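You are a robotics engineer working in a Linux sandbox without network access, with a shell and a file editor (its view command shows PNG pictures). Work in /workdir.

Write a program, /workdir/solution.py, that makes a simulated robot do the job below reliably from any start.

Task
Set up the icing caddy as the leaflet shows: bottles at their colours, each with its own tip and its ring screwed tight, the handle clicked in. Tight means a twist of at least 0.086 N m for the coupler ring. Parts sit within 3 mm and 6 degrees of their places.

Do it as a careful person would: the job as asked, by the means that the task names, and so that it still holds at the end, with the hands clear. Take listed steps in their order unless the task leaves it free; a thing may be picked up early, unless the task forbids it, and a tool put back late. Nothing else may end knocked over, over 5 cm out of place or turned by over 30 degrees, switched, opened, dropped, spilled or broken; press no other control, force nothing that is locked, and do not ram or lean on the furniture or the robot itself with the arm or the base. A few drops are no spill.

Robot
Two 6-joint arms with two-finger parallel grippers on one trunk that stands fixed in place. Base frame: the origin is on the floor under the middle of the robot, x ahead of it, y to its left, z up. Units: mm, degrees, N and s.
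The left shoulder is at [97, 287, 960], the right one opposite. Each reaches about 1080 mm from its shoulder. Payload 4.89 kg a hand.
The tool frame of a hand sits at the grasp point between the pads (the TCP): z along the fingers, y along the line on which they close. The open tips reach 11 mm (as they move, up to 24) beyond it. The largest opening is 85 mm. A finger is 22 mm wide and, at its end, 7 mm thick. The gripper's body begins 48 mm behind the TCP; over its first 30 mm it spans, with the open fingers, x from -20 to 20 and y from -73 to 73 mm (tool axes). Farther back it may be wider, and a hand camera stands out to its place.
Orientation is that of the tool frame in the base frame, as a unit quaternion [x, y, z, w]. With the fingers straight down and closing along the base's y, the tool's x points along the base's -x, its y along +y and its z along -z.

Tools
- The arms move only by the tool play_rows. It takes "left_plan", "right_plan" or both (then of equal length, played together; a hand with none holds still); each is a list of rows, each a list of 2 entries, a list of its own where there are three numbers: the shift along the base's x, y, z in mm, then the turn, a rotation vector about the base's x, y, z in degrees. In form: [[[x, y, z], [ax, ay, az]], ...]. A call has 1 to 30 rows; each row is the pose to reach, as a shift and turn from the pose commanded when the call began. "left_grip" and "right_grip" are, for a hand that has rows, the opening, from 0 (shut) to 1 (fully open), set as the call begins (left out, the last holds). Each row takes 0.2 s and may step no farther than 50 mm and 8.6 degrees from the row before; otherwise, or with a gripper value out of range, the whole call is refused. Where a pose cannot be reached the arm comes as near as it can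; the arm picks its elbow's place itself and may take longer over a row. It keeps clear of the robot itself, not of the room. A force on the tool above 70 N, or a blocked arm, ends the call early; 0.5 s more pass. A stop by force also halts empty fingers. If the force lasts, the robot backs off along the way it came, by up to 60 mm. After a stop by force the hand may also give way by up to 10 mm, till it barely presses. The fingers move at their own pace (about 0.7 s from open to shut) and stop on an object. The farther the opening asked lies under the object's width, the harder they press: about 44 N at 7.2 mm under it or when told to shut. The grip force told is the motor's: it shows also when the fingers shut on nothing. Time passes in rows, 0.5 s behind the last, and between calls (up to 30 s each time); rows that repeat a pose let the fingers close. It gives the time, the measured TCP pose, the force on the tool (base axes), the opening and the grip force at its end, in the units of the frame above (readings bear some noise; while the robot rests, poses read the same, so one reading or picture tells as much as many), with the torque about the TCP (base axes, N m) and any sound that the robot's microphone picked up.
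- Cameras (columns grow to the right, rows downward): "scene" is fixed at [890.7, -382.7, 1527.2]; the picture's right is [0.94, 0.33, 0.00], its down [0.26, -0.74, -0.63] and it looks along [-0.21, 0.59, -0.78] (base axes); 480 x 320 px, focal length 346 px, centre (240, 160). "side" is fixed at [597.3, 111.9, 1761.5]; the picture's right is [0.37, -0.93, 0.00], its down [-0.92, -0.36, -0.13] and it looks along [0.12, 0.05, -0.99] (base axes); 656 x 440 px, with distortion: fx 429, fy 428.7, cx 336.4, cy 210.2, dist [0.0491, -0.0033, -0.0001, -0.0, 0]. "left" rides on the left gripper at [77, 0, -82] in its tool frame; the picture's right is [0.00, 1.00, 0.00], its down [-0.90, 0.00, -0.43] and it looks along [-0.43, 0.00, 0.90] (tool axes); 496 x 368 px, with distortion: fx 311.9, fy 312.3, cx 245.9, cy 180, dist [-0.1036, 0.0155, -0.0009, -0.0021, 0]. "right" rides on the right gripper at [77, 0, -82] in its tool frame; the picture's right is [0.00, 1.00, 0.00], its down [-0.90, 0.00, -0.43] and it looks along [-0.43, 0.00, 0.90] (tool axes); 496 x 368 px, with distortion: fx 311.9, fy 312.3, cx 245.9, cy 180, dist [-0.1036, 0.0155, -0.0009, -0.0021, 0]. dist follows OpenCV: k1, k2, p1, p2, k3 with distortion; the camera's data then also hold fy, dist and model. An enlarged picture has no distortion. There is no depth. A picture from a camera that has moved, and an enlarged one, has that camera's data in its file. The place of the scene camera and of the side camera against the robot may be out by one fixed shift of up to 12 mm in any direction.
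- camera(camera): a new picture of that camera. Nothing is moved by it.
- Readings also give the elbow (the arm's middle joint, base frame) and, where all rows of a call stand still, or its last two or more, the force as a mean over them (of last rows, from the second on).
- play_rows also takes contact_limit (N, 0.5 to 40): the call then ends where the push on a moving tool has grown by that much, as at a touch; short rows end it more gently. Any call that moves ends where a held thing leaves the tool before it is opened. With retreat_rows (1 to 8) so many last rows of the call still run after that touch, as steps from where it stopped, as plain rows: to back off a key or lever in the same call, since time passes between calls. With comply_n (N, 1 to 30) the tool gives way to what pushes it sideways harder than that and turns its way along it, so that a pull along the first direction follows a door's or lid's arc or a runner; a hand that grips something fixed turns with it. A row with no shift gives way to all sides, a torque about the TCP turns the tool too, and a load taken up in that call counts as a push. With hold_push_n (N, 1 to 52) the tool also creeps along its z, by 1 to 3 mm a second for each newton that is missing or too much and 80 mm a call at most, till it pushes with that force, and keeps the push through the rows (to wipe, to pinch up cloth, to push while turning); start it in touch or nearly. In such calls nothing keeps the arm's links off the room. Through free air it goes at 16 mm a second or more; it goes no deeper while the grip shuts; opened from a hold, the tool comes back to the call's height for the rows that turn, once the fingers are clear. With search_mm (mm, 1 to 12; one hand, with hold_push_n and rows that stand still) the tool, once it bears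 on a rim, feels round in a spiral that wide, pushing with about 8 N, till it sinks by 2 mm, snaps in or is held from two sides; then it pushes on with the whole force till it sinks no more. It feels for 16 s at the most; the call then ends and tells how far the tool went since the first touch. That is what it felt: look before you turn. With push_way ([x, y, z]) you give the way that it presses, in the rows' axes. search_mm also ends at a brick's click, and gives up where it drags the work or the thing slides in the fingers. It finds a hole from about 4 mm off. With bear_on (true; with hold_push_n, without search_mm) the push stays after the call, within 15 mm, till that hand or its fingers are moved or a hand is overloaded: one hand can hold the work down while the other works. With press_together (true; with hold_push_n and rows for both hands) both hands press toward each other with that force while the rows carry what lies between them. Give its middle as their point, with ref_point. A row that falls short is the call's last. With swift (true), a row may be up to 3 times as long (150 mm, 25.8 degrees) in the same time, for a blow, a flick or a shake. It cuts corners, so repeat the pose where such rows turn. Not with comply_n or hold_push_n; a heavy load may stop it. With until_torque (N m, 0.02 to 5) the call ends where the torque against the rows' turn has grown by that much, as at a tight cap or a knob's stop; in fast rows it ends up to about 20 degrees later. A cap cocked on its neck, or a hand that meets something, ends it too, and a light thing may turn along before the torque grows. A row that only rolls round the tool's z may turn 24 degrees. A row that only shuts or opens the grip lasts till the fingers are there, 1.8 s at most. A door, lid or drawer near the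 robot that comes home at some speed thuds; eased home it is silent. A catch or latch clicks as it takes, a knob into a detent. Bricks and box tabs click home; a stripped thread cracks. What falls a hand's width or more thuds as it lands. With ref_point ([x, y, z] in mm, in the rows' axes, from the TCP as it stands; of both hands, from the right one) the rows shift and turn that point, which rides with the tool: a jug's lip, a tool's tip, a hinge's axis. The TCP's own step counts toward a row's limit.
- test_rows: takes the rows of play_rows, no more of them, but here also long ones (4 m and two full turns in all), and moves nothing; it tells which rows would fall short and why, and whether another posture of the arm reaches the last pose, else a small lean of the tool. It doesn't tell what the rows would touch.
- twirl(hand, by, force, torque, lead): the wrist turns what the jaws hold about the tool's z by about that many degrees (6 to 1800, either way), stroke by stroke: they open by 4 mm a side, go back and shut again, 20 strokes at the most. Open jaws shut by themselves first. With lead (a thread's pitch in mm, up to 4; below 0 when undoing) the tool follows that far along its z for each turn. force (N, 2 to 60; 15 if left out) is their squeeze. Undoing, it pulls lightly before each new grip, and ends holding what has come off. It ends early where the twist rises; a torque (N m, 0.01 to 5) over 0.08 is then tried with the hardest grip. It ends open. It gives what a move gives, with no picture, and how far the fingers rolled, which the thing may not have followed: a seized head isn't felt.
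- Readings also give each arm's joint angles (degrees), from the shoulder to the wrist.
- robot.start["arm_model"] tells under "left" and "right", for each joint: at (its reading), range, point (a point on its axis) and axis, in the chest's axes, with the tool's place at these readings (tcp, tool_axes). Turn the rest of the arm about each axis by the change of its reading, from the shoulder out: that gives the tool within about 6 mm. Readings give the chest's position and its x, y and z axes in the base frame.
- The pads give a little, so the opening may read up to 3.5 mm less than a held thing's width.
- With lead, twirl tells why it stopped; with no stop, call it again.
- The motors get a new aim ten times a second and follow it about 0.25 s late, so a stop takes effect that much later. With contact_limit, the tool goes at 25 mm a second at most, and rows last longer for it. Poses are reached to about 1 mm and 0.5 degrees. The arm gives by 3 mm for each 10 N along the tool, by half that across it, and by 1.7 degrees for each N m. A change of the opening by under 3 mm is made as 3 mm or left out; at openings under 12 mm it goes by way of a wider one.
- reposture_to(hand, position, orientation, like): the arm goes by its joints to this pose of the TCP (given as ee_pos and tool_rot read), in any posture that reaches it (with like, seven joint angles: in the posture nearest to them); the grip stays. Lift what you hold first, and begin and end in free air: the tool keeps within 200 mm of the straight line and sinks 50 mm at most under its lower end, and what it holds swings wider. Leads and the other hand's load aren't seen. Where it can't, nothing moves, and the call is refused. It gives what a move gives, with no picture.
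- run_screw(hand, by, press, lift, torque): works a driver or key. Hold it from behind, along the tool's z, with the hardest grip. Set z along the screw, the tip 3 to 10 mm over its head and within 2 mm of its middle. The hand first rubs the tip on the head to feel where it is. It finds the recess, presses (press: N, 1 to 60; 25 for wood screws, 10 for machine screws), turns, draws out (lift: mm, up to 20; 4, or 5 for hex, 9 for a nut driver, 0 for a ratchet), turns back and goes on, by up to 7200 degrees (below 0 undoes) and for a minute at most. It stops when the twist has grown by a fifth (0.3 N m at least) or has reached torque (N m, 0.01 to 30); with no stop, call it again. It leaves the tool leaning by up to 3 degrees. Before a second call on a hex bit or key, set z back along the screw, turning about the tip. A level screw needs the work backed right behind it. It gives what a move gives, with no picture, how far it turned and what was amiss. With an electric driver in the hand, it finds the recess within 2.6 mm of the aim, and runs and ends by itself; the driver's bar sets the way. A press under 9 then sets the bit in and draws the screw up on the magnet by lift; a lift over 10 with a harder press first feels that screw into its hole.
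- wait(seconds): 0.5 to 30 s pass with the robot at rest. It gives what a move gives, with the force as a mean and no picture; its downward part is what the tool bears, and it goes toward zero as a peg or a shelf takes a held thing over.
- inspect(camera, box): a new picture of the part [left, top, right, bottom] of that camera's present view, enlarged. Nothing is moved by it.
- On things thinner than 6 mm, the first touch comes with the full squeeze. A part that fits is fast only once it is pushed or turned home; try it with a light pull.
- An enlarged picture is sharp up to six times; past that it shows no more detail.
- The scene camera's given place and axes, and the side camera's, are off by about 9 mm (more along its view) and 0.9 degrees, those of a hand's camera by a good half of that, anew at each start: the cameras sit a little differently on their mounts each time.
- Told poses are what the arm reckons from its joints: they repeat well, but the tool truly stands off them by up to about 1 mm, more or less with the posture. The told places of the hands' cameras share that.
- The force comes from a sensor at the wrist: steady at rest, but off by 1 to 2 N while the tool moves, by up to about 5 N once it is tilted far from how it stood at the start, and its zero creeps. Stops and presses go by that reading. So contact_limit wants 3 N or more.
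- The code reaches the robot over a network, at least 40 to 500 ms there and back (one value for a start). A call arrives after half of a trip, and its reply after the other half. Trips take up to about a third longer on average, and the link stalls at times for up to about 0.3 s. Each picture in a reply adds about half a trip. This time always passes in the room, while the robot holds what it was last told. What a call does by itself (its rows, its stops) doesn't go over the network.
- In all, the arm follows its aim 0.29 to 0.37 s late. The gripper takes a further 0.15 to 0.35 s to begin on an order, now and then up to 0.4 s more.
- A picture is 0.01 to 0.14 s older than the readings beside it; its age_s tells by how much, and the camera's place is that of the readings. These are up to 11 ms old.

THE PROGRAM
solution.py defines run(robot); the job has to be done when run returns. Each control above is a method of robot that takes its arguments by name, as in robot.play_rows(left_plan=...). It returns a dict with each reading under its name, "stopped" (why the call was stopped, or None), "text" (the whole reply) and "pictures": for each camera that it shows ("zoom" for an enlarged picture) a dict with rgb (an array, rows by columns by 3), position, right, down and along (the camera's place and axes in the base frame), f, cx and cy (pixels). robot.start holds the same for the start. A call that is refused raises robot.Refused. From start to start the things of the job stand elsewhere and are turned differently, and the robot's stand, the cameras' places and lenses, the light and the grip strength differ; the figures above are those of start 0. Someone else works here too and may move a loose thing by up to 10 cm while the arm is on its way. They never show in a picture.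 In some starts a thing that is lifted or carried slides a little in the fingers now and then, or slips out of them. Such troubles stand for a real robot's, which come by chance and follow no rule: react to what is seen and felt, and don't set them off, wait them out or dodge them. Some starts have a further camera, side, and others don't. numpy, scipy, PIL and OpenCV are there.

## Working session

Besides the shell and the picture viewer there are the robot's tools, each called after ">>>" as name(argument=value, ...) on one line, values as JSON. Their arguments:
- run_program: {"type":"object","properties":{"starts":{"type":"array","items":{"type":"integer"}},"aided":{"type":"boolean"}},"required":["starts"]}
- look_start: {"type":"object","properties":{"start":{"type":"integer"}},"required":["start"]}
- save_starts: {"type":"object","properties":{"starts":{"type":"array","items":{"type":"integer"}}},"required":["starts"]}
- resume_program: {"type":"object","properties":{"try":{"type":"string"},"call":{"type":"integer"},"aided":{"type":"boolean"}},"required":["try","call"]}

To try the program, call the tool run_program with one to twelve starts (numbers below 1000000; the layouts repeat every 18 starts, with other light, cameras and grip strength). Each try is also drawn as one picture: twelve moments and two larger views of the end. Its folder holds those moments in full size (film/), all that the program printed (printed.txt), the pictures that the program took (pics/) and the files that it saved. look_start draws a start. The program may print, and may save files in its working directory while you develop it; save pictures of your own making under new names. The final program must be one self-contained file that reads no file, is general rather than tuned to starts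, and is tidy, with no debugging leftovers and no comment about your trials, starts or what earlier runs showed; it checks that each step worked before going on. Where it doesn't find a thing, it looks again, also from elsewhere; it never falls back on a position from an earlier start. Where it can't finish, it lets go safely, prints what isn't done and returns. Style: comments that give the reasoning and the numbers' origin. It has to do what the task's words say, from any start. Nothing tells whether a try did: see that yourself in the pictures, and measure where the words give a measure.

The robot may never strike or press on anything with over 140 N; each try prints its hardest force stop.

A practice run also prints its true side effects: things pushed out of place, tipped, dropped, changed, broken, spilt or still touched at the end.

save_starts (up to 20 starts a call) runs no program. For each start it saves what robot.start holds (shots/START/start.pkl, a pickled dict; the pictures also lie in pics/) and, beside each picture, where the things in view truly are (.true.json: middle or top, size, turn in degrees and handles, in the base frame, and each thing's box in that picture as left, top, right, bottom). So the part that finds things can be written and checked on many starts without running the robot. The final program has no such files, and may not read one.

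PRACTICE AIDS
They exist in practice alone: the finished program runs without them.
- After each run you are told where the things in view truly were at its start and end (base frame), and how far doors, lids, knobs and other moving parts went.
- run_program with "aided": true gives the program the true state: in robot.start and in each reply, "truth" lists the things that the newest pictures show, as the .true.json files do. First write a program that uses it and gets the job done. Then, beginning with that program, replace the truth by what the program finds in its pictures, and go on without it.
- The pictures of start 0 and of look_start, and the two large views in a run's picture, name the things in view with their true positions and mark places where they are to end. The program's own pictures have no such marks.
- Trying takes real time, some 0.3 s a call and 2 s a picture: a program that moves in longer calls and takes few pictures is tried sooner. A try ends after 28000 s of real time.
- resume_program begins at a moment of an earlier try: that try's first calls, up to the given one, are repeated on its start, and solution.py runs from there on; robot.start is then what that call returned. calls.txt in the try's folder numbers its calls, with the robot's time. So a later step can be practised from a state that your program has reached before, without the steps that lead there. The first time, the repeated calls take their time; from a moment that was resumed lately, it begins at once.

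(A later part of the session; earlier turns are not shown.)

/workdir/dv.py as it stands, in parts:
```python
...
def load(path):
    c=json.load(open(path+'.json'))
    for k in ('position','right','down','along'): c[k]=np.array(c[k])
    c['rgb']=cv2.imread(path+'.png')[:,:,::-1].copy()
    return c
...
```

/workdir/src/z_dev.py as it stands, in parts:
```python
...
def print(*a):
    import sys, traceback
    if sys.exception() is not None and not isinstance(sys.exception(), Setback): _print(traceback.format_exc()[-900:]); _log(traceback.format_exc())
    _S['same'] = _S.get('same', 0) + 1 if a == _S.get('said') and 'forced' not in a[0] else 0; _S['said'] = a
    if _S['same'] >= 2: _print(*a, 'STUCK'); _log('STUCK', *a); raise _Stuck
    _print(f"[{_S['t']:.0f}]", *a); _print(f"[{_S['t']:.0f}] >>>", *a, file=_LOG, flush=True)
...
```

>>> run_program(starts=[199,203,204,205,206,207])

```text
start 199: the program ran to its end; ended at 1287 s after 570 calls; force stops 0; side effects: none; picture: runs/025_start199/film.png
truly, at the start (base frame, mm): pink icing bottle middle [846.0, 372.0, 785.0], turned 104.0 degrees; silver icing tip middle [973.0, 75.0, 757.0], turned 96.0 degrees; green icing bottle middle [747.0, 357.0, 785.0], turned -132.0 degrees; gold icing tip middle [1017.0, -40.0, 757.0], turned -146.0 degrees; blue icing bottle middle [946.0, 310.0, 785.0], turned 79.0 degrees; black icing tip middle [925.0, 161.0, 757.0], turned -38.0 degrees; coupler ring middle [785.0, 7.0, 748.0], turned -118.0 degrees; coupler ring middle [704.0, 29.0, 748.0], turned -10.0 degrees; coupler ring middle [667.0, -81.0, 748.0], turned -114.0 degrees; caddy handle middle [824.0, 447.0, 819.0], turned 2.0 degrees; glass storage jar middle [419.0, 661.0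, 1030.0], turned 9.0 degrees; golden syrup bottle middle [278.0, 633.0, 1031.0], turned -1.0 degrees; handle rest middle [824.0, 447.0, 757.0], turned -88.0 degrees; nozzle stand middle [856.0, -25.0, 751.0], turned -90.0 degrees; tape spool middle [808.0, -372.0, 825.0], turned 155.0 degrees; empty core middle [808.0, -372.0, 824.0], turned 108.0 degrees
truly, at the end (base frame, mm): pink icing bottle middle [836.0, 266.0, 797.0], turned 0.0 degrees; silver icing tip middle [836.0, 266.0, 851.0], turned 82.0 degrees; green icing bottle middle [836.0, 200.0, 797.0], turned -180.0 degrees; gold icing tip middle [836.0, 200.0, 851.0], turned 125.0 degrees; blue icing bottle middle [836.0, 134.0, 797.0], turned 90.0 degrees; black icing tip middle [836.0, 134.0, 851.0], turned 96.0 degrees; coupler ring middle [836.0, 266.0, 830.0], turned -109.0 degrees; coupler ring middle [836.0, 200.0, 830.0], turned -63.0 degrees; coupler ring middle [836.0, 134.0, 830.0], turned -107.0 degrees; caddy handle middle [836.0, 200.0, 836.0], turned -90.0 degrees; glass storage jar middle [419.0, 661.0, 1030.0], turned 9.0 degrees; golden syrup bottle middle [278.0, 633.0, 1031.0], turned -1.0 degrees
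[782] The ring on the blue bottle is tight, at 0.20 N m.
[997] The ring on the pink bottle is tight, at 0.18 N m.
[1216] The ring on the green bottle is tight, at 0.16 N m.
[1287] The caddy is set up.

start 203: the program ran to its end; ended at 1268 s after 548 calls; force stops 0; side effects: none; picture: runs/025_start203/film.png
truly, at the start (base frame, mm): pink icing bottle middle [807.0, 484.0, 785.0], turned 42.0 degrees; silver icing tip middle [749.0, 48.0, 757.0], turned -153.0 degrees; green icing bottle middle [684.0, 376.0, 785.0], turned 145.0 degrees; gold icing tip middle [790.0, -43.0, 757.0], turned 152.0 degrees; blue icing bottle middle [894.0, 499.0, 785.0], turned -106.0 degrees; black icing tip middle [783.0, 103.0, 757.0], turned -53.0 degrees; coupler ring middle [741.0, 193.0, 748.0], turned 96.0 degrees; coupler ring middle [661.0, 166.0, 748.0], turned -53.0 degrees; coupler ring middle [736.0, -13.0, 748.0], turned 96.0 degrees; caddy handle middle [834.0, 584.0, 819.0], turned 5.0 degrees; glass storage jar middle [419.0, 761.0, 1030.0], turned 9.0 degrees; golden syrup bottle middle [278.0, 733.0, 1031.0], turned -1.0 degrees; handle rest middle [834.0, 584.0, 757.0], turned -85.0 degrees; tape spool middle [808.0, -272.0, 825.0], turned 155.0 degrees; empty core middle [808.0, -272.0, 824.0], turned 108.0 degrees; icing caddy middle [836.0, 300.0, 760.0], turned -90.0 degrees
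truly, at the end (base frame, mm): pink icing bottle middle [836.0, 366.0, 797.0], turned 0.0 degrees; silver icing tip middle [836.0, 366.0, 851.0], turned -126.0 degrees; green icing bottle middle [836.0, 300.0, 797.0], turned -89.0 degrees; gold icing tip middle [836.0, 299.0, 851.0], turned -136.0 degrees; blue icing bottle middle [836.0, 234.0, 797.0], turned -180.0 degrees; black icing tip middle [836.0, 234.0, 851.0], turned -69.0 degrees; coupler ring middle [836.0, 366.0, 830.0], turned 149.0 degrees; coupler ring middle [836.0, 234.0, 830.0], turned -62.0 degrees; coupler ring middle [836.0, 300.0, 830.0], turned 57.0 degrees; caddy handle middle [836.0, 300.0, 836.0], turned -90.0 degrees; glass storage jar middle [419.0, 761.0, 1030.0], turned 9.0 degrees; golden syrup bottle middle [278.0, 733.0, 1031.0], turned -1.0 degrees
[251] Setback: the left arm was stopped: stopped in row 5 (left hand): the held thing left the tool; the commanded pose is now the measured one.
[763] The ring on the blue bottle is tight, at 0.21 N m.
[972] The ring on the pink bottle is tight, at 0.17 N m.
[1200] The ring on the green bottle is tight, at 0.18 N m.
[1268] The caddy is set up.

start 204: the program ran to its end; ended at 1099 s after 491 calls; force stops 0; side effects: none; picture: runs/025_start204/film.png
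truly, at the start (base frame, mm): pink icing bottle middle [708.0, 430.0, 785.0], turned 87.0 degrees; silver icing tip middle [856.0, 25.0, 767.0], turned -90.0 degrees; green icing bottle middle [743.0, 333.0, 785.0], turned -173.0 degrees; gold icing tip middle [800.0, -60.0, 757.0], turned 78.0 degrees; blue icing bottle middle [785.0, 439.0, 785.0], turned -25.0 degrees; black icing tip middle [759.0, 173.0, 757.0], turned 85.0 degrees; coupler ring middle [701.0, 177.0, 748.0], turned -42.0 degrees; coupler ring middle [712.0, 41.0, 748.0], turned -125.0 degrees; coupler ring middle [742.0, -55.0, 748.0], turned 136.0 degrees; caddy handle middle [799.0, 532.0, 819.0], turned -2.0 degrees; lid middle [419.0, 711.0, 1115.0], turned 9.0 degrees; golden syrup bottle middle [278.0, 683.0, 1031.0], turned -1.0 degrees; glass storage jar middle [419.0, 711.0, 1030.0], turned 9.0 degrees; nozzle stand middle [856.0, 25.0, 751.0], turned -90.0 degrees; tape spool middle [808.0, -322.0, 825.0], turned 155.0 degrees; empty core middle [808.0, -322.0, 824.0], turned 108.0 degrees
truly, at the end (base frame, mm): pink icing bottle middle [835.0, 316.0, 797.0], turned 90.0 degrees; silver icing tip middle [835.0, 317.0, 851.0], turned -60.0 degrees; green icing bottle middle [835.0, 250.0, 797.0], turned 90.0 degrees; gold icing tip middle [836.0, 250.0, 851.0], turned 34.0 degrees; blue icing bottle middle [835.0, 184.0, 797.0], turned 1.0 degrees; black icing tip middle [835.0, 184.0, 851.0], turned 69.0 degrees; coupler ring middle [835.0, 184.0, 830.0], turned -77.0 degrees; coupler ring middle [835.0, 316.0, 830.0], turned -86.0 degrees; coupler ring middle [835.0, 250.0, 830.0], turned 83.0 degrees; caddy handle middle [835.0, 250.0, 836.0], turned -90.0 degrees; lid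 middle [419.0, 711.0, 1115.0], turned 9.0 degrees; glass storage jar middle [419.0, 711.0, 1030.0], turned 9.0 degrees; golden syrup bottle middle [278.0, 683.0, 1031.0], turned -1.0 degrees
[604] The ring on the blue bottle is tight, at 0.17 N m.
[816] The ring on the pink bottle is tight, at 0.16 N m.
[1032] The ring on the green bottle is tight, at 0.19 N m.
[1099] The caddy is set up.

start 205: the program ran to its end; ended at 1338 s after 556 calls; force stops 0; side effects: none; picture: runs/025_start205/film.png
truly, at the start (base frame, mm): pink icing bottle middle [877.0, 382.0, 785.0], turned -85.0 degrees; silver icing tip middle [957.0, -34.0, 767.0], turned -121.0 degrees; green icing bottle middle [736.0, 383.0, 785.0], turned 140.0 degrees; gold icing tip middle [773.0, -109.0, 757.0], turned -5.0 degrees; blue icing bottle middle [991.0, 266.0, 785.0], turned -141.0 degrees; black icing tip middle [866.0, -2.0, 757.0], turned 20.0 degrees; coupler ring middle [744.0, 124.0, 748.0], turned 50.0 degrees; coupler ring middle [753.0, 59.0, 748.0], turned -69.0 degrees; coupler ring middle [718.0, -43.0, 748.0], turned -30.0 degrees; caddy handle middle [849.0, 479.0, 819.0], turned -2.0 degrees; golden syrup bottle middle [328.0, 633.0, 1031.0], turned -1.0 degrees; glass storage jar middle [469.0, 661.0, 1030.0], turned 9.0 degrees
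truly, at the end (base frame, mm): pink icing bottle middle [885.0, 266.0, 797.0], turned -180.0 degrees; silver icing tip middle [885.0, 266.0, 851.0], turned -92.0 degrees; green icing bottle middle [885.0, 200.0, 797.0], turned 90.0 degrees; gold icing tip middle [885.0, 200.0, 851.0], turned -24.0 degrees; blue icing bottle middle [886.0, 134.0, 797.0], turned -180.0 degrees; black icing tip middle [885.0, 134.0, 851.0], turned 22.0 degrees; coupler ring middle [886.0, 134.0, 830.0], turned 87.0 degrees; coupler ring middle [885.0, 200.0, 830.0], turned -122.0 degrees; coupler ring middle [885.0, 266.0, 830.0], turned -45.0 degrees; caddy handle middle [885.0, 200.0, 836.0], turned -90.0 degrees; glass storage jar middle [469.0, 661.0, 1030.0], turned 9.0 degrees; golden syrup bottle middle [328.0, 633.0, 1031.0], turned -1.0 degrees
[228] Setback: the left arm was stopped: stopped in row 7 (left hand): the held thing left the tool; the commanded pose is now the measured one.
[809] The ring on the blue bottle is tight, at 0.18 N m.
[1034] The ring on the pink bottle is tight, at 0.21 N m.
[1257] The ring on the green bottle is tight, at 0.17 N m.
[1338] The caddy is set up.

start 206: the program ran to its end; ended at 1140 s after 501 calls; force stops 0; side effects: none; picture: runs/025_start206/film.png
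truly, at the start (base frame, mm): pink icing bottle middle [777.0, 380.0, 785.0], turned -67.0 degrees; silver icing tip middle [912.0, 55.0, 757.0], turned 97.0 degrees; green icing bottle middle [732.0, 160.0, 785.0], turned 104.0 degrees; gold icing tip middle [831.0, -134.0, 757.0], turned 42.0 degrees; blue icing bottle middle [923.0, 372.0, 785.0], turned 17.0 degrees; black icing tip middle [800.0, 23.0, 757.0], turned 3.0 degrees; coupler ring middle [657.0, 179.0, 748.0], turned 43.0 degrees; coupler ring middle [668.0, -29.0, 748.0], turned 118.0 degrees; coupler ring middle [726.0, -108.0, 748.0], turned -174.0 degrees; caddy handle middle [912.0, 486.0, 819.0], turned 2.0 degrees; glass storage jar middle [419.0, 661.0, 1030.0], turned 9.0 degrees; lid middle [419.0, 661.0, 1115.0], turned 9.0 degrees; nozzle stand middle [856.0, -25.0, 751.0], turned -90.0 degrees; golden syrup bottle middle [278.0, 633.0, 1031.0], turned -1.0 degrees; tape spool middle [808.0, -372.0, 825.0], turned 155.0 degrees; empty core middle [808.0, -372.0, 824.0], turned 108.0 degrees
truly, at the end (base frame, mm): pink icing bottle middle [836.0, 266.0, 797.0], turned -90.0 degrees; silver icing tip middle [836.0, 267.0, 851.0], turned 96.0 degrees; green icing bottle middle [836.0, 200.0, 797.0], turned 1.0 degrees; gold icing tip middle [836.0, 200.0, 851.0], turned 100.0 degrees; blue icing bottle middle [836.0, 134.0, 797.0], turned 0.0 degrees; black icing tip middle [836.0, 134.0, 851.0], turned -42.0 degrees; coupler ring middle [836.0, 134.0, 830.0], turned 6.0 degrees; coupler ring middle [836.0, 266.0, 830.0], turned 171.0 degrees; coupler ring middle [836.0, 200.0, 830.0], turned 148.0 degrees; caddy handle middle [836.0, 200.0, 836.0], turned -90.0 degrees; lid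 middle [419.0, 661.0, 1115.0], turned 9.0 degrees; glass storage jar middle [419.0, 661.0, 1030.0], turned 9.0 degrees; golden syrup bottle middle [278.0, 633.0, 1031.0], turned -1.0 degrees
[616] The ring on the blue bottle is tight, at 0.19 N m.
[832] The ring on the pink bottle is tight, at 0.18 N m.
[1052] The ring on the green bottle is tight, at 0.19 N m.
[1140] The caddy is set up.

start 207: the program ran to its end; ended at 1047 s after 507 calls; force stops 0; side effects: none; picture: runs/025_start207/film.png
truly, at the start (base frame, mm): pink icing bottle middle [730.0, 385.0, 785.0], turned -78.0 degrees; silver icing tip middle [729.0, 119.0, 757.0], turned 16.0 degrees; green icing bottle middle [676.0, 283.0, 785.0], turned 66.0 degrees; gold icing tip middle [908.0, -99.0, 767.0], turned -23.0 degrees; blue icing bottle middle [869.0, 398.0, 785.0], turned -105.0 degrees; black icing tip middle [901.0, 23.0, 767.0], turned -83.0 degrees; coupler ring middle [690.0, -2.0, 748.0], turned 9.0 degrees; coupler ring middle [832.0, -73.0, 748.0], turned -76.0 degrees; coupler ring middle [720.0, -92.0, 748.0], turned 10.0 degrees; caddy handle middle [798.0, 471.0, 819.0], turned -1.0 degrees; handle rest middle [798.0, 471.0, 757.0], turned -91.0 degrees; icing caddy middle [836.0, 200.0, 760.0], turned -90.0 degrees
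truly, at the end (base frame, mm): pink icing bottle middle [836.0, 266.0, 797.0], turned -180.0 degrees; silver icing tip middle [835.0, 266.0, 851.0], turned 14.0 degrees; green icing bottle middle [835.0, 200.0, 797.0], turned 0.0 degrees; gold icing tip middle [835.0, 200.0, 851.0], turned -38.0 degrees; blue icing bottle middle [835.0, 134.0, 797.0], turned -180.0 degrees; black icing tip middle [836.0, 134.0, 851.0], turned -103.0 degrees; coupler ring middle [836.0, 266.0, 830.0], turned 77.0 degrees; coupler ring middle [835.0, 200.0, 830.0], turned -112.0 degrees; coupler ring middle [835.0, 134.0, 830.0], turned 5.0 degrees; caddy handle middle [835.0, 200.0, 836.0], turned -90.0 degrees; glass storage jar middle [419.0, 661.0, 1030.0], turned 9.0 degrees
[565] The ring on the blue bottle is tight, at 0.19 N m.
[766] The ring on the pink bottle is tight, at 0.16 N m.
[982] The ring on the green bottle is tight, at 0.17 N m.
[1047] The caddy is set up.
```

View /workdir/runs/025_start205/film.png

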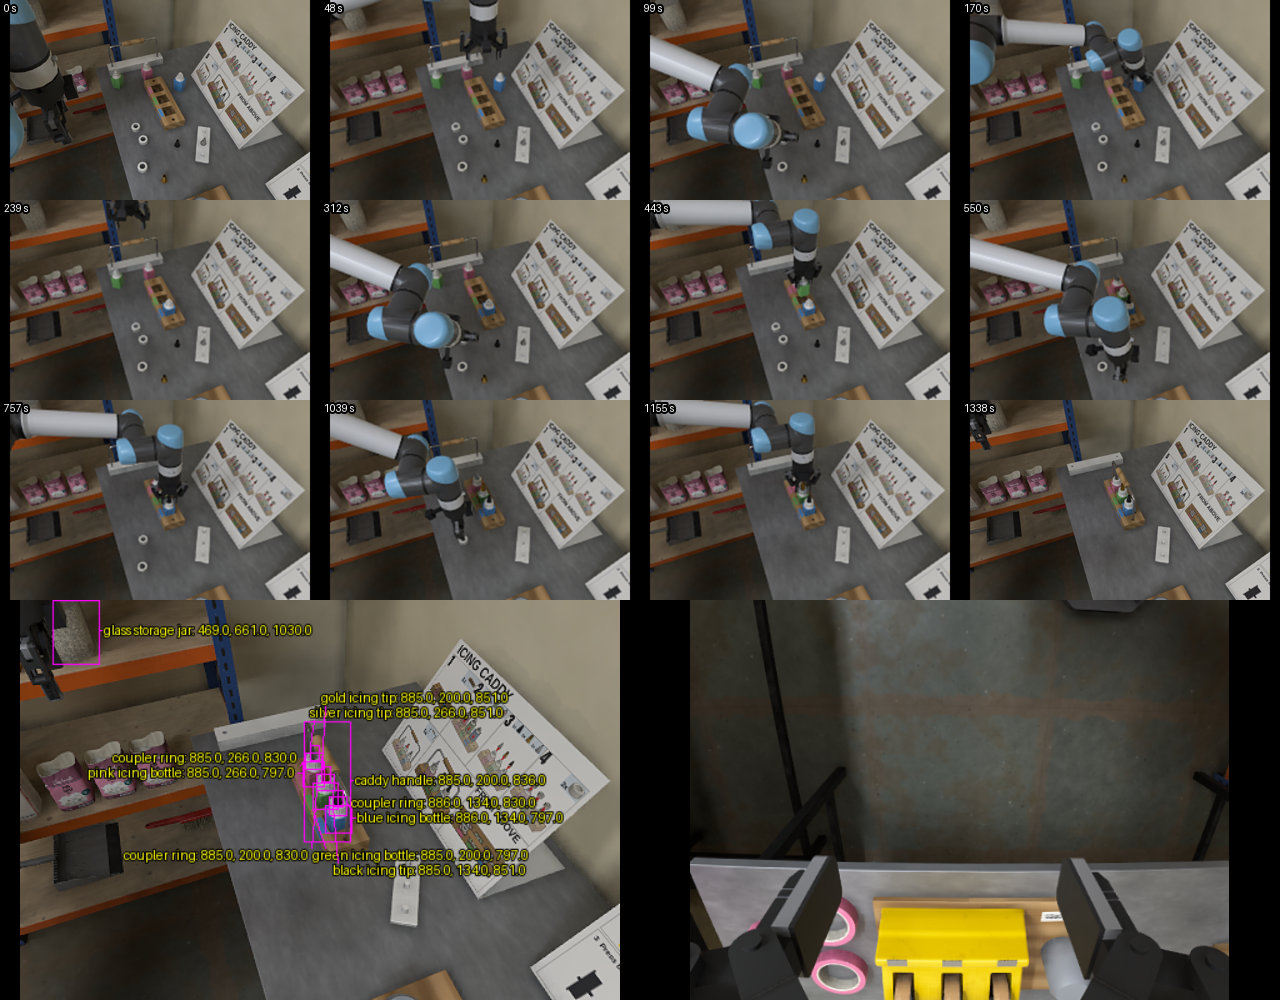

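View /workdir/start0/pics/000_scene.png

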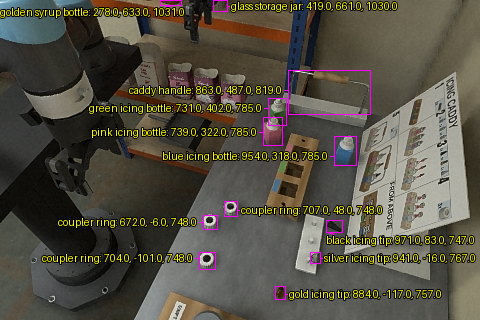

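```bash
cd /workdir && python - <<'EOF'
import pickle,cv2,numpy as np
D,T=pickle.load(open('data/20.pkl','rb'))
L=[d for d in D if 'leaf' in d['tag']]
print(len(L),[d['cam']['rgb'].shape for d in L])
ims=[cv2.resize(d['cam']['rgb'][:,:,::-1],None,fx=1.5,fy=1.5,interpolation=cv2.INTER_CUBIC) for d in L[:4]]
while len(ims)%2: ims.append(ims[0]*0)
cv2.imwrite('v/a.png',np.vstack([np.hstack(ims[i:i+2]) for i in range(0,len(ims),2)]))
EOF
ls v | head -30
```

```text
1 [(369, 496, 3)]
a.png
a18.png
a27.png
b.png
o1.txt
o2.txt
scene0.png
scene9.png
side0.png
side9.png
```

View /workdir/v/a.png

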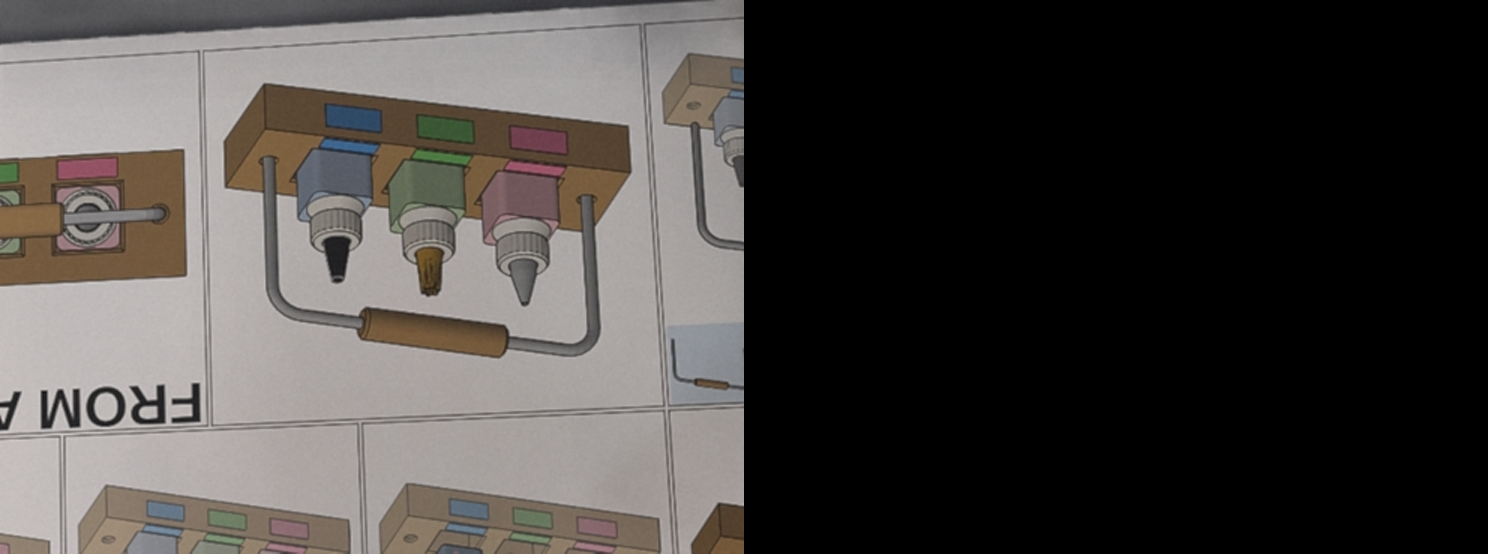

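```bash
cd /workdir; cat > marg.py <<'EOF'
import sys,glob,re,collections,numpy as np
M=collections.defaultdict(list); L=collections.defaultdict(list)
for pat in sys.argv[1:]:
  for f in sorted(glob.glob(f'runs/{pat}*/log.txt')):
    cur=None
    for l in open(f):
        m=re.search(r'refit (.*?) d .* m (-?[\d.]+) #(\d+)',l)
        if m: M[m[1].split()[-1] if 'tip' not in m[1] else m[1]].append((float(m[2]),f.split('/')[1],m[3]))
        m=re.search(r'TAKE (\w+ ?\w*?) (left|right)',l)
        if m: cur=m[1].split()[-1]
        m=re.search(r'lowered (-?[\d.]+)',l)
        if m: L[cur].append(float(m[1]))
for k,v in M.items():
    v.sort(); print(k,len(v),'median',v[len(v)//2][0],'lowest',v[:3])
for k,v in L.items(): print(k,'lowered',np.percentile(v,[0,10,50,90,100]).round(1),len(v))
EOF
python marg.py 025 023
```

```text
bottle 182 median 0.56 lowest [(0.43, '023_start85', '182'), (0.47, '023_start85', '188'), (0.49, '025_start205', '79')]
caddy 266 median 0.58 lowest [(0.47, '025_start205', '44'), (0.49, '023_start85', '28'), (0.5, '023_start75', '28')]
black tip 38 median 0.57 lowest [(0.49, '025_start204', '53'), (0.5, '023_start74', '66'), (0.51, '023_start76', '53')]
silver tip 41 median 0.47 lowest [(0.36, '025_start205', '53'), (0.38, '023_start72', '31'), (0.39, '023_start85', '51')]
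gold tip 40 median 0.47 lowest [(0.39, '023_start75', '73'), (0.41, '025_start204', '48'), (0.41, '025_start207', '73')]
ring 147 median 0.44 lowest [(0.25, '025_start207', '79'), (0.28, '023_start76', '81'), (0.34, '023_start89', '83')]
handle 24 median 0.46 lowest [(0.36, '023_start72', '97'), (0.37, '023_start85', '194'), (0.37, '025_start207', '84')]
bottle lowered [-1.2 -0.8 -0.   0.4  1.3] 36
tip lowered [-1.  -0.6 -0.2  0.3  0.7] 42
ring lowered [-2.6 -0.5  0.3  0.9  1.1] 37
handle lowered [0.1 0.5 1.4 1.8 2.2] 12
```

>>> run_program(starts=[208,209,210,212,213,214])

```text
start 208: the program ran to its end; ended at 1051 s after 495 calls; force stops 0; side effects: none; picture: runs/026_start208/film.png
truly, at the start (base frame, mm): pink icing bottle middle [826.0, 428.0, 785.0], turned -96.0 degrees; silver icing tip middle [799.0, -15.0, 757.0], turned 176.0 degrees; green icing bottle middle [741.0, 418.0, 785.0], turned 158.0 degrees; gold icing tip middle [938.0, -135.0, 757.0], turned 97.0 degrees; blue icing bottle middle [1023.0, 430.0, 785.0], turned -84.0 degrees; black icing tip middle [856.0, 75.0, 767.0], turned -90.0 degrees; coupler ring middle [677.0, 117.0, 748.0], turned 120.0 degrees; coupler ring middle [713.0, 43.0, 748.0], turned 136.0 degrees; coupler ring middle [773.0, 74.0, 748.0], turned 172.0 degrees; caddy handle middle [806.0, 548.0, 819.0], turned 0.0 degrees; glass storage jar middle [419.0, 711.0, 1030.0], turned 9.0 degrees; lid middle [419.0, 711.0, 1115.0], turned 9.0 degrees; golden syrup bottle middle [278.0, 683.0, 1031.0], turned -1.0 degrees; nozzle stand middle [856.0, 25.0, 751.0], turned -90.0 degrees; tape spool middle [808.0, -322.0, 825.0], turned 155.0 degrees; empty core middle [808.0, -322.0,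 824.0], turned 108.0 degrees
truly, at the end (base frame, mm): pink icing bottle middle [836.0, 315.0, 797.0], turned -179.0 degrees; silver icing tip middle [836.0, 315.0, 851.0], turned 176.0 degrees; green icing bottle middle [836.0, 249.0, 797.0], turned 91.0 degrees; gold icing tip middle [836.0, 249.0, 851.0], turned 112.0 degrees; blue icing bottle middle [836.0, 183.0, 797.0], turned -90.0 degrees; black icing tip middle [836.0, 183.0, 851.0], turned -17.0 degrees; coupler ring middle [836.0, 183.0, 830.0], turned 99.0 degrees; coupler ring middle [836.0, 315.0, 830.0], turned 117.0 degrees; coupler ring middle [836.0, 249.0, 830.0], turned -151.0 degrees; caddy handle middle [836.0, 249.0, 836.0], turned -90.0 degrees; lid middle [419.0, 711.0, 1115.0], turned 9.0 degrees; glass storage jar middle [419.0, 711.0, 1030.0], turned 9.0 degrees; golden syrup bottle middle [278.0, 683.0, 1031.0], turned -1.0 degrees
[574] The ring on the blue bottle is tight, at 0.19 N m.
[780] The ring on the pink bottle is tight, at 0.17 N m.
[988] The ring on the green bottle is tight, at 0.19 N m.
[1050] The caddy is set up.

start 209: the program ran to its end; ended at 1064 s after 497 calls; force stops 0; side effects: none; picture: runs/026_start209/film.png
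truly, at the start (base frame, mm): pink icing bottle middle [818.0, 386.0, 785.0], turned -115.0 degrees; silver icing tip middle [803.0, 31.0, 757.0], turned -57.0 degrees; green icing bottle middle [671.0, 237.0, 785.0], turned -162.0 degrees; gold icing tip middle [920.0, -5.0, 757.0], turned 27.0 degrees; blue icing bottle middle [930.0, 282.0, 785.0], turned -127.0 degrees; black icing tip middle [928.0, 80.0, 757.0], turned -179.0 degrees; coupler ring middle [717.0, 82.0, 748.0], turned 2.0 degrees; coupler ring middle [727.0, -61.0, 748.0], turned -97.0 degrees; coupler ring middle [758.0, -128.0, 748.0], turned -110.0 degrees; caddy handle middle [901.0, 467.0, 819.0], turned -2.0 degrees; glass storage jar middle [419.0, 661.0, 1030.0], turned 9.0 degrees; tape spool middle [808.0, -372.0, 825.0], turned 155.0 degrees; empty core middle [808.0, -372.0, 824.0], turned 108.0 degrees; handle rest middle [901.0, 467.0, 757.0], turned -92.0 degrees; wide tape dispenser middle [776.0, -389.0, 797.0], turned -90.0 degrees; tape spool middle [808.0, -450.0, 825.0], turned 155.0 degrees
truly, at the end (base frame, mm): pink icing bottle middle [835.0, 266.0, 797.0], turned -180.0 degrees; silver icing tip middle [835.0, 266.0, 851.0], turned -86.0 degrees; green icing bottle middle [835.0, 200.0, 797.0], turned 91.0 degrees; gold icing tip middle [835.0, 200.0, 851.0], turned 30.0 degrees; blue icing bottle middle [834.0, 135.0, 797.0], turned -90.0 degrees; black icing tip middle [834.0, 135.0, 851.0], turned 141.0 degrees; coupler ring middle [835.0, 266.0, 830.0], turned 24.0 degrees; coupler ring middle [835.0, 200.0, 830.0], turned -151.0 degrees; coupler ring middle [834.0, 135.0, 830.0], turned -159.0 degrees; caddy handle middle [835.0, 200.0, 836.0], turned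 -90.0 degrees; glass storage jar middle [419.0, 661.0, 1030.0], turned 9.0 degrees
[5] Setback: the left arm was stopped: stopped in row 4 (left hand): the arm was blocked (forearm on something outside); the commanded pose is now the measured one.
[573] The ring on the blue bottle is tight, at 0.16 N m.
[784] The ring on the pink bottle is tight, at 0.19 N m.
[989] The ring on the green bottle is tight, at 0.22 N m.
[1064] The caddy is set up.

start 210: the program ran to its end; ended at 1149 s after 564 calls; force stops 0; side effects: none; picture: runs/026_start210/film.png
truly, at the start (base frame, mm): pink icing bottle middle [732.0, 408.0, 785.0], turned -79.0 degrees; silver icing tip middle [800.0, -28.0, 757.0], turned -102.0 degrees; green icing bottle middle [735.0, 322.0, 785.0], turned -57.0 degrees; gold icing tip middle [791.0, -135.0, 757.0], turned 160.0 degrees; blue icing bottle middle [954.0, 276.0, 785.0], turned -115.0 degrees; black icing tip middle [954.0, 146.0, 767.0], turned 129.0 degrees; coupler ring middle [693.0, 176.0, 748.0], turned 46.0 degrees; coupler ring middle [665.0, -35.0, 748.0], turned -131.0 degrees; coupler ring middle [712.0, -100.0, 748.0], turned 72.0 degrees; caddy handle middle [808.0, 490.0, 819.0], turned -1.0 degrees; glass storage jar middle [419.0, 661.0, 1030.0], turned 9.0 degrees; tape spool middle [808.0, -372.0, 825.0], turned 155.0 degrees; empty core middle [808.0, -372.0, 824.0], turned 108.0 degrees
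truly, at the end (base frame, mm): pink icing bottle middle [835.0, 267.0, 797.0], turned -179.0 degrees; silver icing tip middle [835.0, 267.0, 851.0], turned -89.0 degrees; green icing bottle middle [835.0, 201.0, 797.0], turned -180.0 degrees; gold icing tip middle [836.0, 201.0, 851.0], turned 147.0 degrees; blue icing bottle middle [835.0, 135.0, 797.0], turned -90.0 degrees; black icing tip middle [835.0, 135.0, 851.0], turned 68.0 degrees; coupler ring middle [835.0, 201.0, 830.0], turned -7.0 degrees; coupler ring middle [835.0, 267.0, 830.0], turned -78.0 degrees; coupler ring middle [835.0, 135.0, 830.0], turned 52.0 degrees; caddy handle middle [835.0, 201.0, 836.0], turned -90.0 degrees; glass storage jar middle [419.0, 661.0, 1030.0], turned 9.0 degrees
[665] The ring on the blue bottle is tight, at 0.16 N m.
[874] The ring on the pink bottle is tight, at 0.20 N m.
[1070] The ring on the green bottle is tight, at 0.17 N m.
[1149] The caddy is set up.

start 212: the program ran to its end; ended at 1043 s after 503 calls; force stops 0; side effects: none; picture: runs/026_start212/film.png
truly, at the start (base frame, mm): pink icing bottle middle [748.0, 376.0, 785.0], turned -147.0 degrees; silver icing tip middle [757.0, -77.0, 757.0], turned 9.0 degrees; green icing bottle middle [671.0, 295.0, 785.0], turned 117.0 degrees; gold icing tip middle [815.0, -162.0, 757.0], turned -180.0 degrees; blue icing bottle middle [835.0, 383.0, 785.0], turned -54.0 degrees; black icing tip middle [914.0, 92.0, 757.0], turned -141.0 degrees; coupler ring middle [681.0, 92.0, 748.0], turned -62.0 degrees; coupler ring middle [654.0, -80.0, 748.0], turned 91.0 degrees; coupler ring middle [671.0, 19.0, 748.0], turned 128.0 degrees; caddy handle middle [835.0, 487.0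, 819.0], turned -4.0 degrees; glass storage jar middle [419.0, 661.0, 1030.0], turned 9.0 degrees; golden syrup bottle middle [278.0, 633.0, 1031.0], turned -1.0 degrees
truly, at the end (base frame, mm): pink icing bottle middle [834.0, 266.0, 797.0], turned -180.0 degrees; silver icing tip middle [834.0, 265.0, 851.0], turned 23.0 degrees; green icing bottle middle [835.0, 200.0, 797.0], turned 1.0 degrees; gold icing tip middle [835.0, 200.0, 851.0], turned -151.0 degrees; blue icing bottle middle [834.0, 134.0, 797.0], turned -89.0 degrees; black icing tip middle [835.0, 134.0, 851.0], turned -172.0 degrees; coupler ring middle [835.0, 200.0, 830.0], turned -96.0 degrees; coupler ring middle [834.0, 266.0, 830.0], turned 100.0 degrees; coupler ring middle [834.0, 134.0, 830.0], turned 109.0 degrees; caddy handle middle [834.0, 200.0, 836.0], turned -90.0 degrees; glass storage jar middle [419.0, 661.0, 1030.0], turned 9.0 degrees; golden syrup bottle middle [278.0, 633.0, 1031.0], turned -1.0 degrees
[583] The ring on the blue bottle is tight, at 0.16 N m.
[786] The ring on the pink bottle is tight, at 0.18 N m.
[977] The ring on the green bottle is tight, at 0.17 N m.
[1043] The caddy is set up.

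start 213: the program ran to its end; ended at 1115 s after 505 calls; force stops 0; side effects: none; picture: runs/026_start213/film.png
truly, at the start (base frame, mm): pink icing bottle middle [774.0, 479.0, 785.0], turned -96.0 degrees; silver icing tip middle [937.0, 223.0, 757.0], turned -94.0 degrees; green icing bottle middle [696.0, 327.0, 785.0], turned -7.0 degrees; gold icing tip middle [781.0, -61.0, 757.0], turned 124.0 degrees; blue icing bottle middle [929.0, 357.0, 785.0], turned -127.0 degrees; black icing tip middle [856.0, 125.0, 767.0], turned -90.0 degrees; coupler ring middle [742.0, 241.0, 748.0], turned -121.0 degrees; coupler ring middle [658.0, 204.0, 748.0], turned 137.0 degrees; coupler ring middle [684.0, 39.0, 748.0], turned -42.0 degrees; caddy handle middle [777.0, 568.0, 819.0], turned 1.0 degrees; glass storage jar middle [419.0, 761.0, 1030.0], turned 9.0 degrees; golden syrup bottle middle [278.0, 733.0, 1031.0], turned -1.0 degrees; handle rest middle [777.0, 568.0, 757.0], turned -89.0 degrees; empty core middle [808.0, -272.0, 824.0], turned 108.0 degrees; nozzle stand middle [856.0, 75.0, 751.0], turned -90.0 degrees; wide tape dispenser middle [776.0, -289.0, 797.0], turned -90.0 degrees
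truly, at the end (base frame, mm): pink icing bottle middle [835.0, 366.0, 797.0], turned -180.0 degrees; silver icing tip middle [836.0, 366.0, 851.0], turned -125.0 degrees; green icing bottle middle [836.0, 300.0, 797.0], turned 91.0 degrees; gold icing tip middle [836.0, 300.0, 851.0], turned 141.0 degrees; blue icing bottle middle [836.0, 234.0, 797.0], turned -90.0 degrees; black icing tip middle [836.0, 234.0, 851.0], turned -136.0 degrees; coupler ring middle [835.0, 366.0, 830.0], turned -98.0 degrees; coupler ring middle [836.0, 234.0, 830.0], turned -170.0 degrees; coupler ring middle [836.0, 300.0, 830.0], turned 21.0 degrees; caddy handle middle [836.0, 300.0, 836.0], turned -90.0 degrees; glass storage jar middle [419.0, 761.0, 1030.0], turned 9.0 degrees; golden syrup bottle middle [278.0, 733.0, 1031.0], turned -1.0 degrees
[612] The ring on the blue bottle is tight, at 0.18 N m.
[824] The ring on the pink bottle is tight, at 0.18 N m.
[1048] The ring on the green bottle is tight, at 0.19 N m.
[1115] The caddy is set up.

start 214: the program ran to its end; ended at 1152 s after 493 calls; force stops 0; side effects: none; picture: runs/026_start214/film.png
truly, at the start (base frame, mm): pink icing bottle middle [808.0, 437.0, 785.0], turned -37.0 degrees; silver icing tip middle [846.0, 19.0, 757.0], turned -43.0 degrees; green icing bottle middle [741.0, 273.0, 785.0], turned -148.0 degrees; gold icing tip middle [827.0, -45.0, 757.0], turned 169.0 degrees; blue icing bottle middle [931.0, 426.0, 785.0], turned -50.0 degrees; black icing tip middle [756.0, 112.0, 757.0], turned -80.0 degrees; coupler ring middle [837.0, 77.0, 748.0], turned -117.0 degrees; coupler ring middle [719.0, 60.0, 748.0], turned -113.0 degrees; coupler ring middle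 [768.0, -16.0, 748.0], turned 25.0 degrees; caddy handle middle [914.0, 529.0, 819.0], turned -4.0 degrees; glass storage jar middle [469.0, 711.0, 1030.0], turned 9.0 degrees; golden syrup bottle middle [328.0, 683.0, 1031.0], turned -1.0 degrees; handle rest middle [914.0, 529.0, 757.0], turned -94.0 degrees; icing caddy middle [886.0, 250.0, 760.0], turned -90.0 degrees
truly, at the end (base frame, mm): pink icing bottle middle [886.0, 315.0, 797.0], turned 1.0 degrees; silver icing tip middle [886.0, 316.0, 851.0], turned -13.0 degrees; green icing bottle middle [886.0, 250.0, 797.0], turned 90.0 degrees; gold icing tip middle [886.0, 250.0, 851.0], turned 151.0 degrees; blue icing bottle middle [886.0, 184.0, 797.0], turned -90.0 degrees; black icing tip middle [886.0, 184.0, 851.0], turned -95.0 degrees; coupler ring middle [886.0, 184.0, 830.0], turned -137.0 degrees; coupler ring middle [886.0, 315.0, 830.0], turned -122.0 degrees; coupler ring middle [886.0, 250.0, 830.0], turned -42.0 degrees; caddy handle middle [886.0, 250.0, 836.0], turned -90.0 degrees; glass storage jar middle [469.0, 711.0, 1030.0], turned 9.0 degrees; golden syrup bottle middle [328.0, 683.0, 1031.0], turned -1.0 degrees
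[620] The ring on the blue bottle is tight, at 0.17 N m.
[846] The ring on the pink bottle is tight, at 0.18 N m.
[1065] The ring on the green bottle is tight, at 0.18 N m.
[1152] The caddy is set up.
```

```bash
cd /workdir && head -8 runs/026_start209/log.txt | cut -c1-300; head -12 runs/026_start209/calls.txt | cut -c1-400; ls runs/026_start209 runs/026_start209/film | grep -v '^d[0-9]' ; grep -l "blocked" runs/*/log.txt runs/*/printed.txt
```

```text
[5]     l [ 616.2  459.8 1024.2] F [-0.8  0.7  0.5] Tz 0.0 w 85.2 g 0.0 | stopped in row 4 (left hand): the arm was blocked (forearm on something outside); the commanded pose is now th ['the left forearm leant on something, up to 80 N', 'hardest press of base, trunk or arm so far: 79 N']
[5] >>> Setback: the left arm was stopped: stopped in row 4 (left hand): the arm was blocked (forearm on something outside); the commanded pose is now the measured one.
[7]     l [ 613.5  449.6 1014.8] F [-0.5  0.2  0.7] Tz 0.01 w 85.2 g 0.1 | stopped in row 3 (left hand): the arm was blocked (forearm on something outside); the commanded pose is now th ['the left forearm leant on something, up to 80 N', 'hardest press of base, trunk or arm so far: 79 N']
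[9]     l [ 613.5  449.6 1029.9] F [-0.6 -0.1  0.2] Tz -0.02 w 85.2 g 0.0 |  ['hardest press of base, trunk or arm so far: 79 N']
[11]     l [ 666.6  336.5 1079.8] F [-0.6  0.5  0.4] Tz -0.01 w 85.2 g 0.0 |  ['hardest press of base, trunk or arm so far: 79 N']
[15]     l [ 816.7  347.6 1049.8] F [-1.   0.8  0.2] Tz -0.02 w 85.2 g 0.0 |  ['hardest press of base, trunk or arm so far: 79 N']
[18]     l [ 786.2  307.4 1040.7] F [-0.7  0.6  0.5] Tz 0.0 w 85.2 g 0.1 |  ['hardest press of base, trunk or arm so far: 79 N']
[21]     l [ 766.6  136.5 1039.6] F [-1.   0.6  0.3] Tz 0.0 w 85.2 g 0.1 |  ['hardest press of base, trunk or arm so far: 79 N']
1 3.7 s play_rows
2 5.3 s play_rows
3 7.3 s play_rows
4 8.7 s play_rows
5 10.9 s play_rows
6 11.1 s camera
7 14.6 s play_rows
8 14.7 s camera
9 18.2 s play_rows
10 18.4 s camera
11 21.1 s play_rows
12 21.3 s camera
runs/026_start209:
calls.txt
dev.pkl
film
film.png
log.txt
pics
printed.txt
solution.py

runs/026_start209/film:
00_0s.png
01_36s.png
02_89s.png
03_153s.png
04_195s.png
05_271s.png
06_340s.png
07_473s.png
08_587s.png
09_818s.png
10_957s.png
11_1064s.png
runs/026_start209/log.txt
runs/026_start209/printed.txt
```

View /workdir/runs/026_start209/film.png

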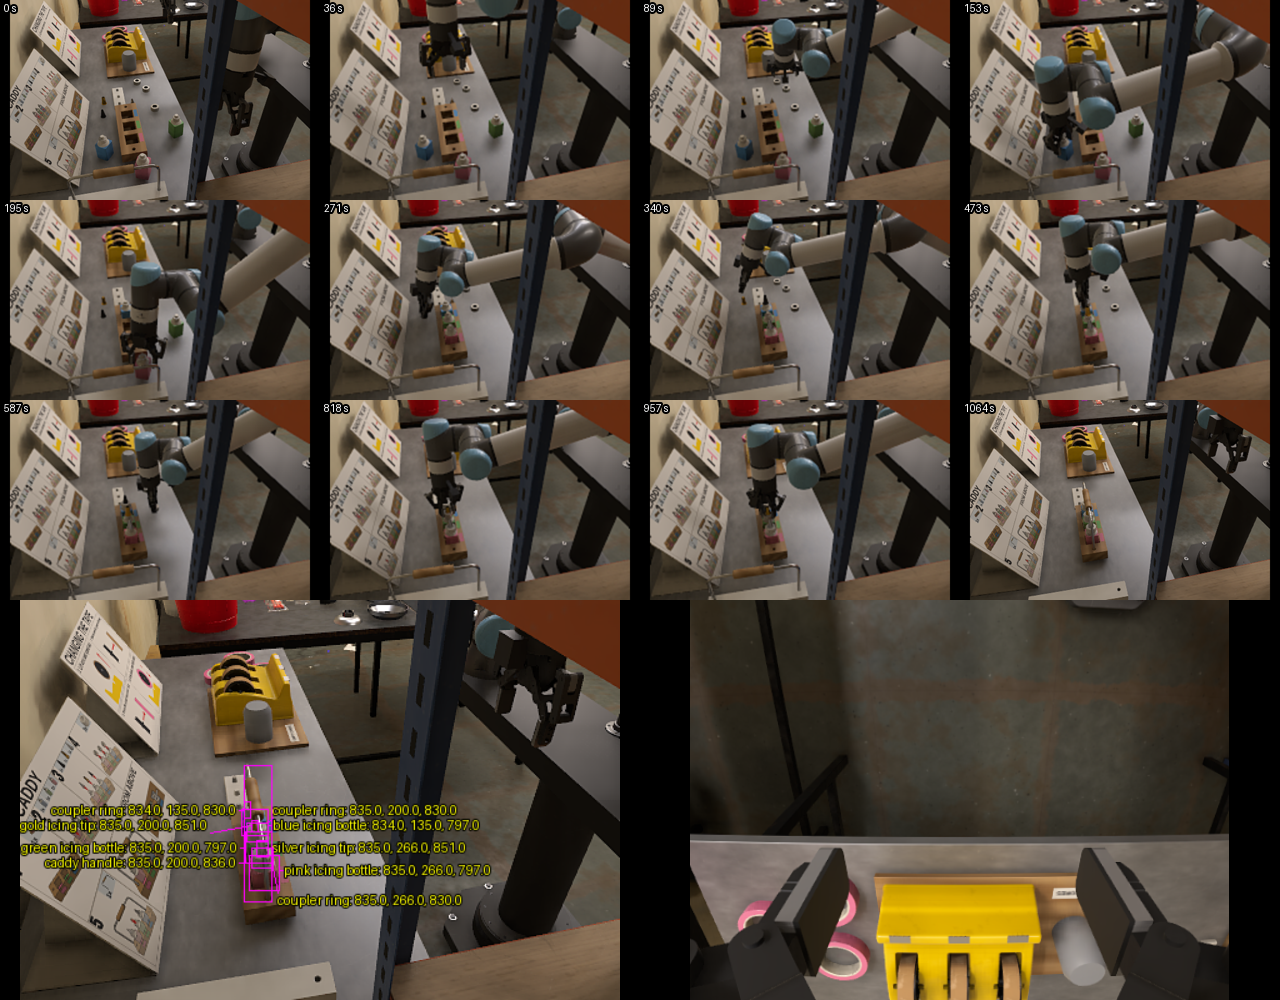

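>>> save_starts(starts=[209,227,245,263,281,299,199,203])

```text
shots/209: start.pkl, pics/000_scene.true.json, pics/000_right.true.json, pics/000_left.true.json, pics/000_side.true.json
shots/227: start.pkl, pics/000_scene.true.json, pics/000_right.true.json, pics/000_left.true.json, pics/000_side.true.json
shots/245: start.pkl, pics/000_scene.true.json, pics/000_right.true.json, pics/000_left.true.json, pics/000_side.true.json
shots/263: start.pkl, pics/000_scene.true.json, pics/000_right.true.json, pics/000_left.true.json, pics/000_side.true.json
shots/281: start.pkl, pics/000_scene.true.json, pics/000_right.true.json, pics/000_left.true.json, pics/000_side.true.json
shots/299: start.pkl, pics/000_scene.true.json, pics/000_right.true.json, pics/000_left.true.json, pics/000_side.true.json
shots/199: start.pkl, pics/000_scene.true.json, pics/000_right.true.json, pics/000_left.true.json, pics/000_side.true.json
shots/203: start.pkl, pics/000_scene.true.json, pics/000_right.true.json, pics/000_left.true.json, pics/000_side.true.json
```

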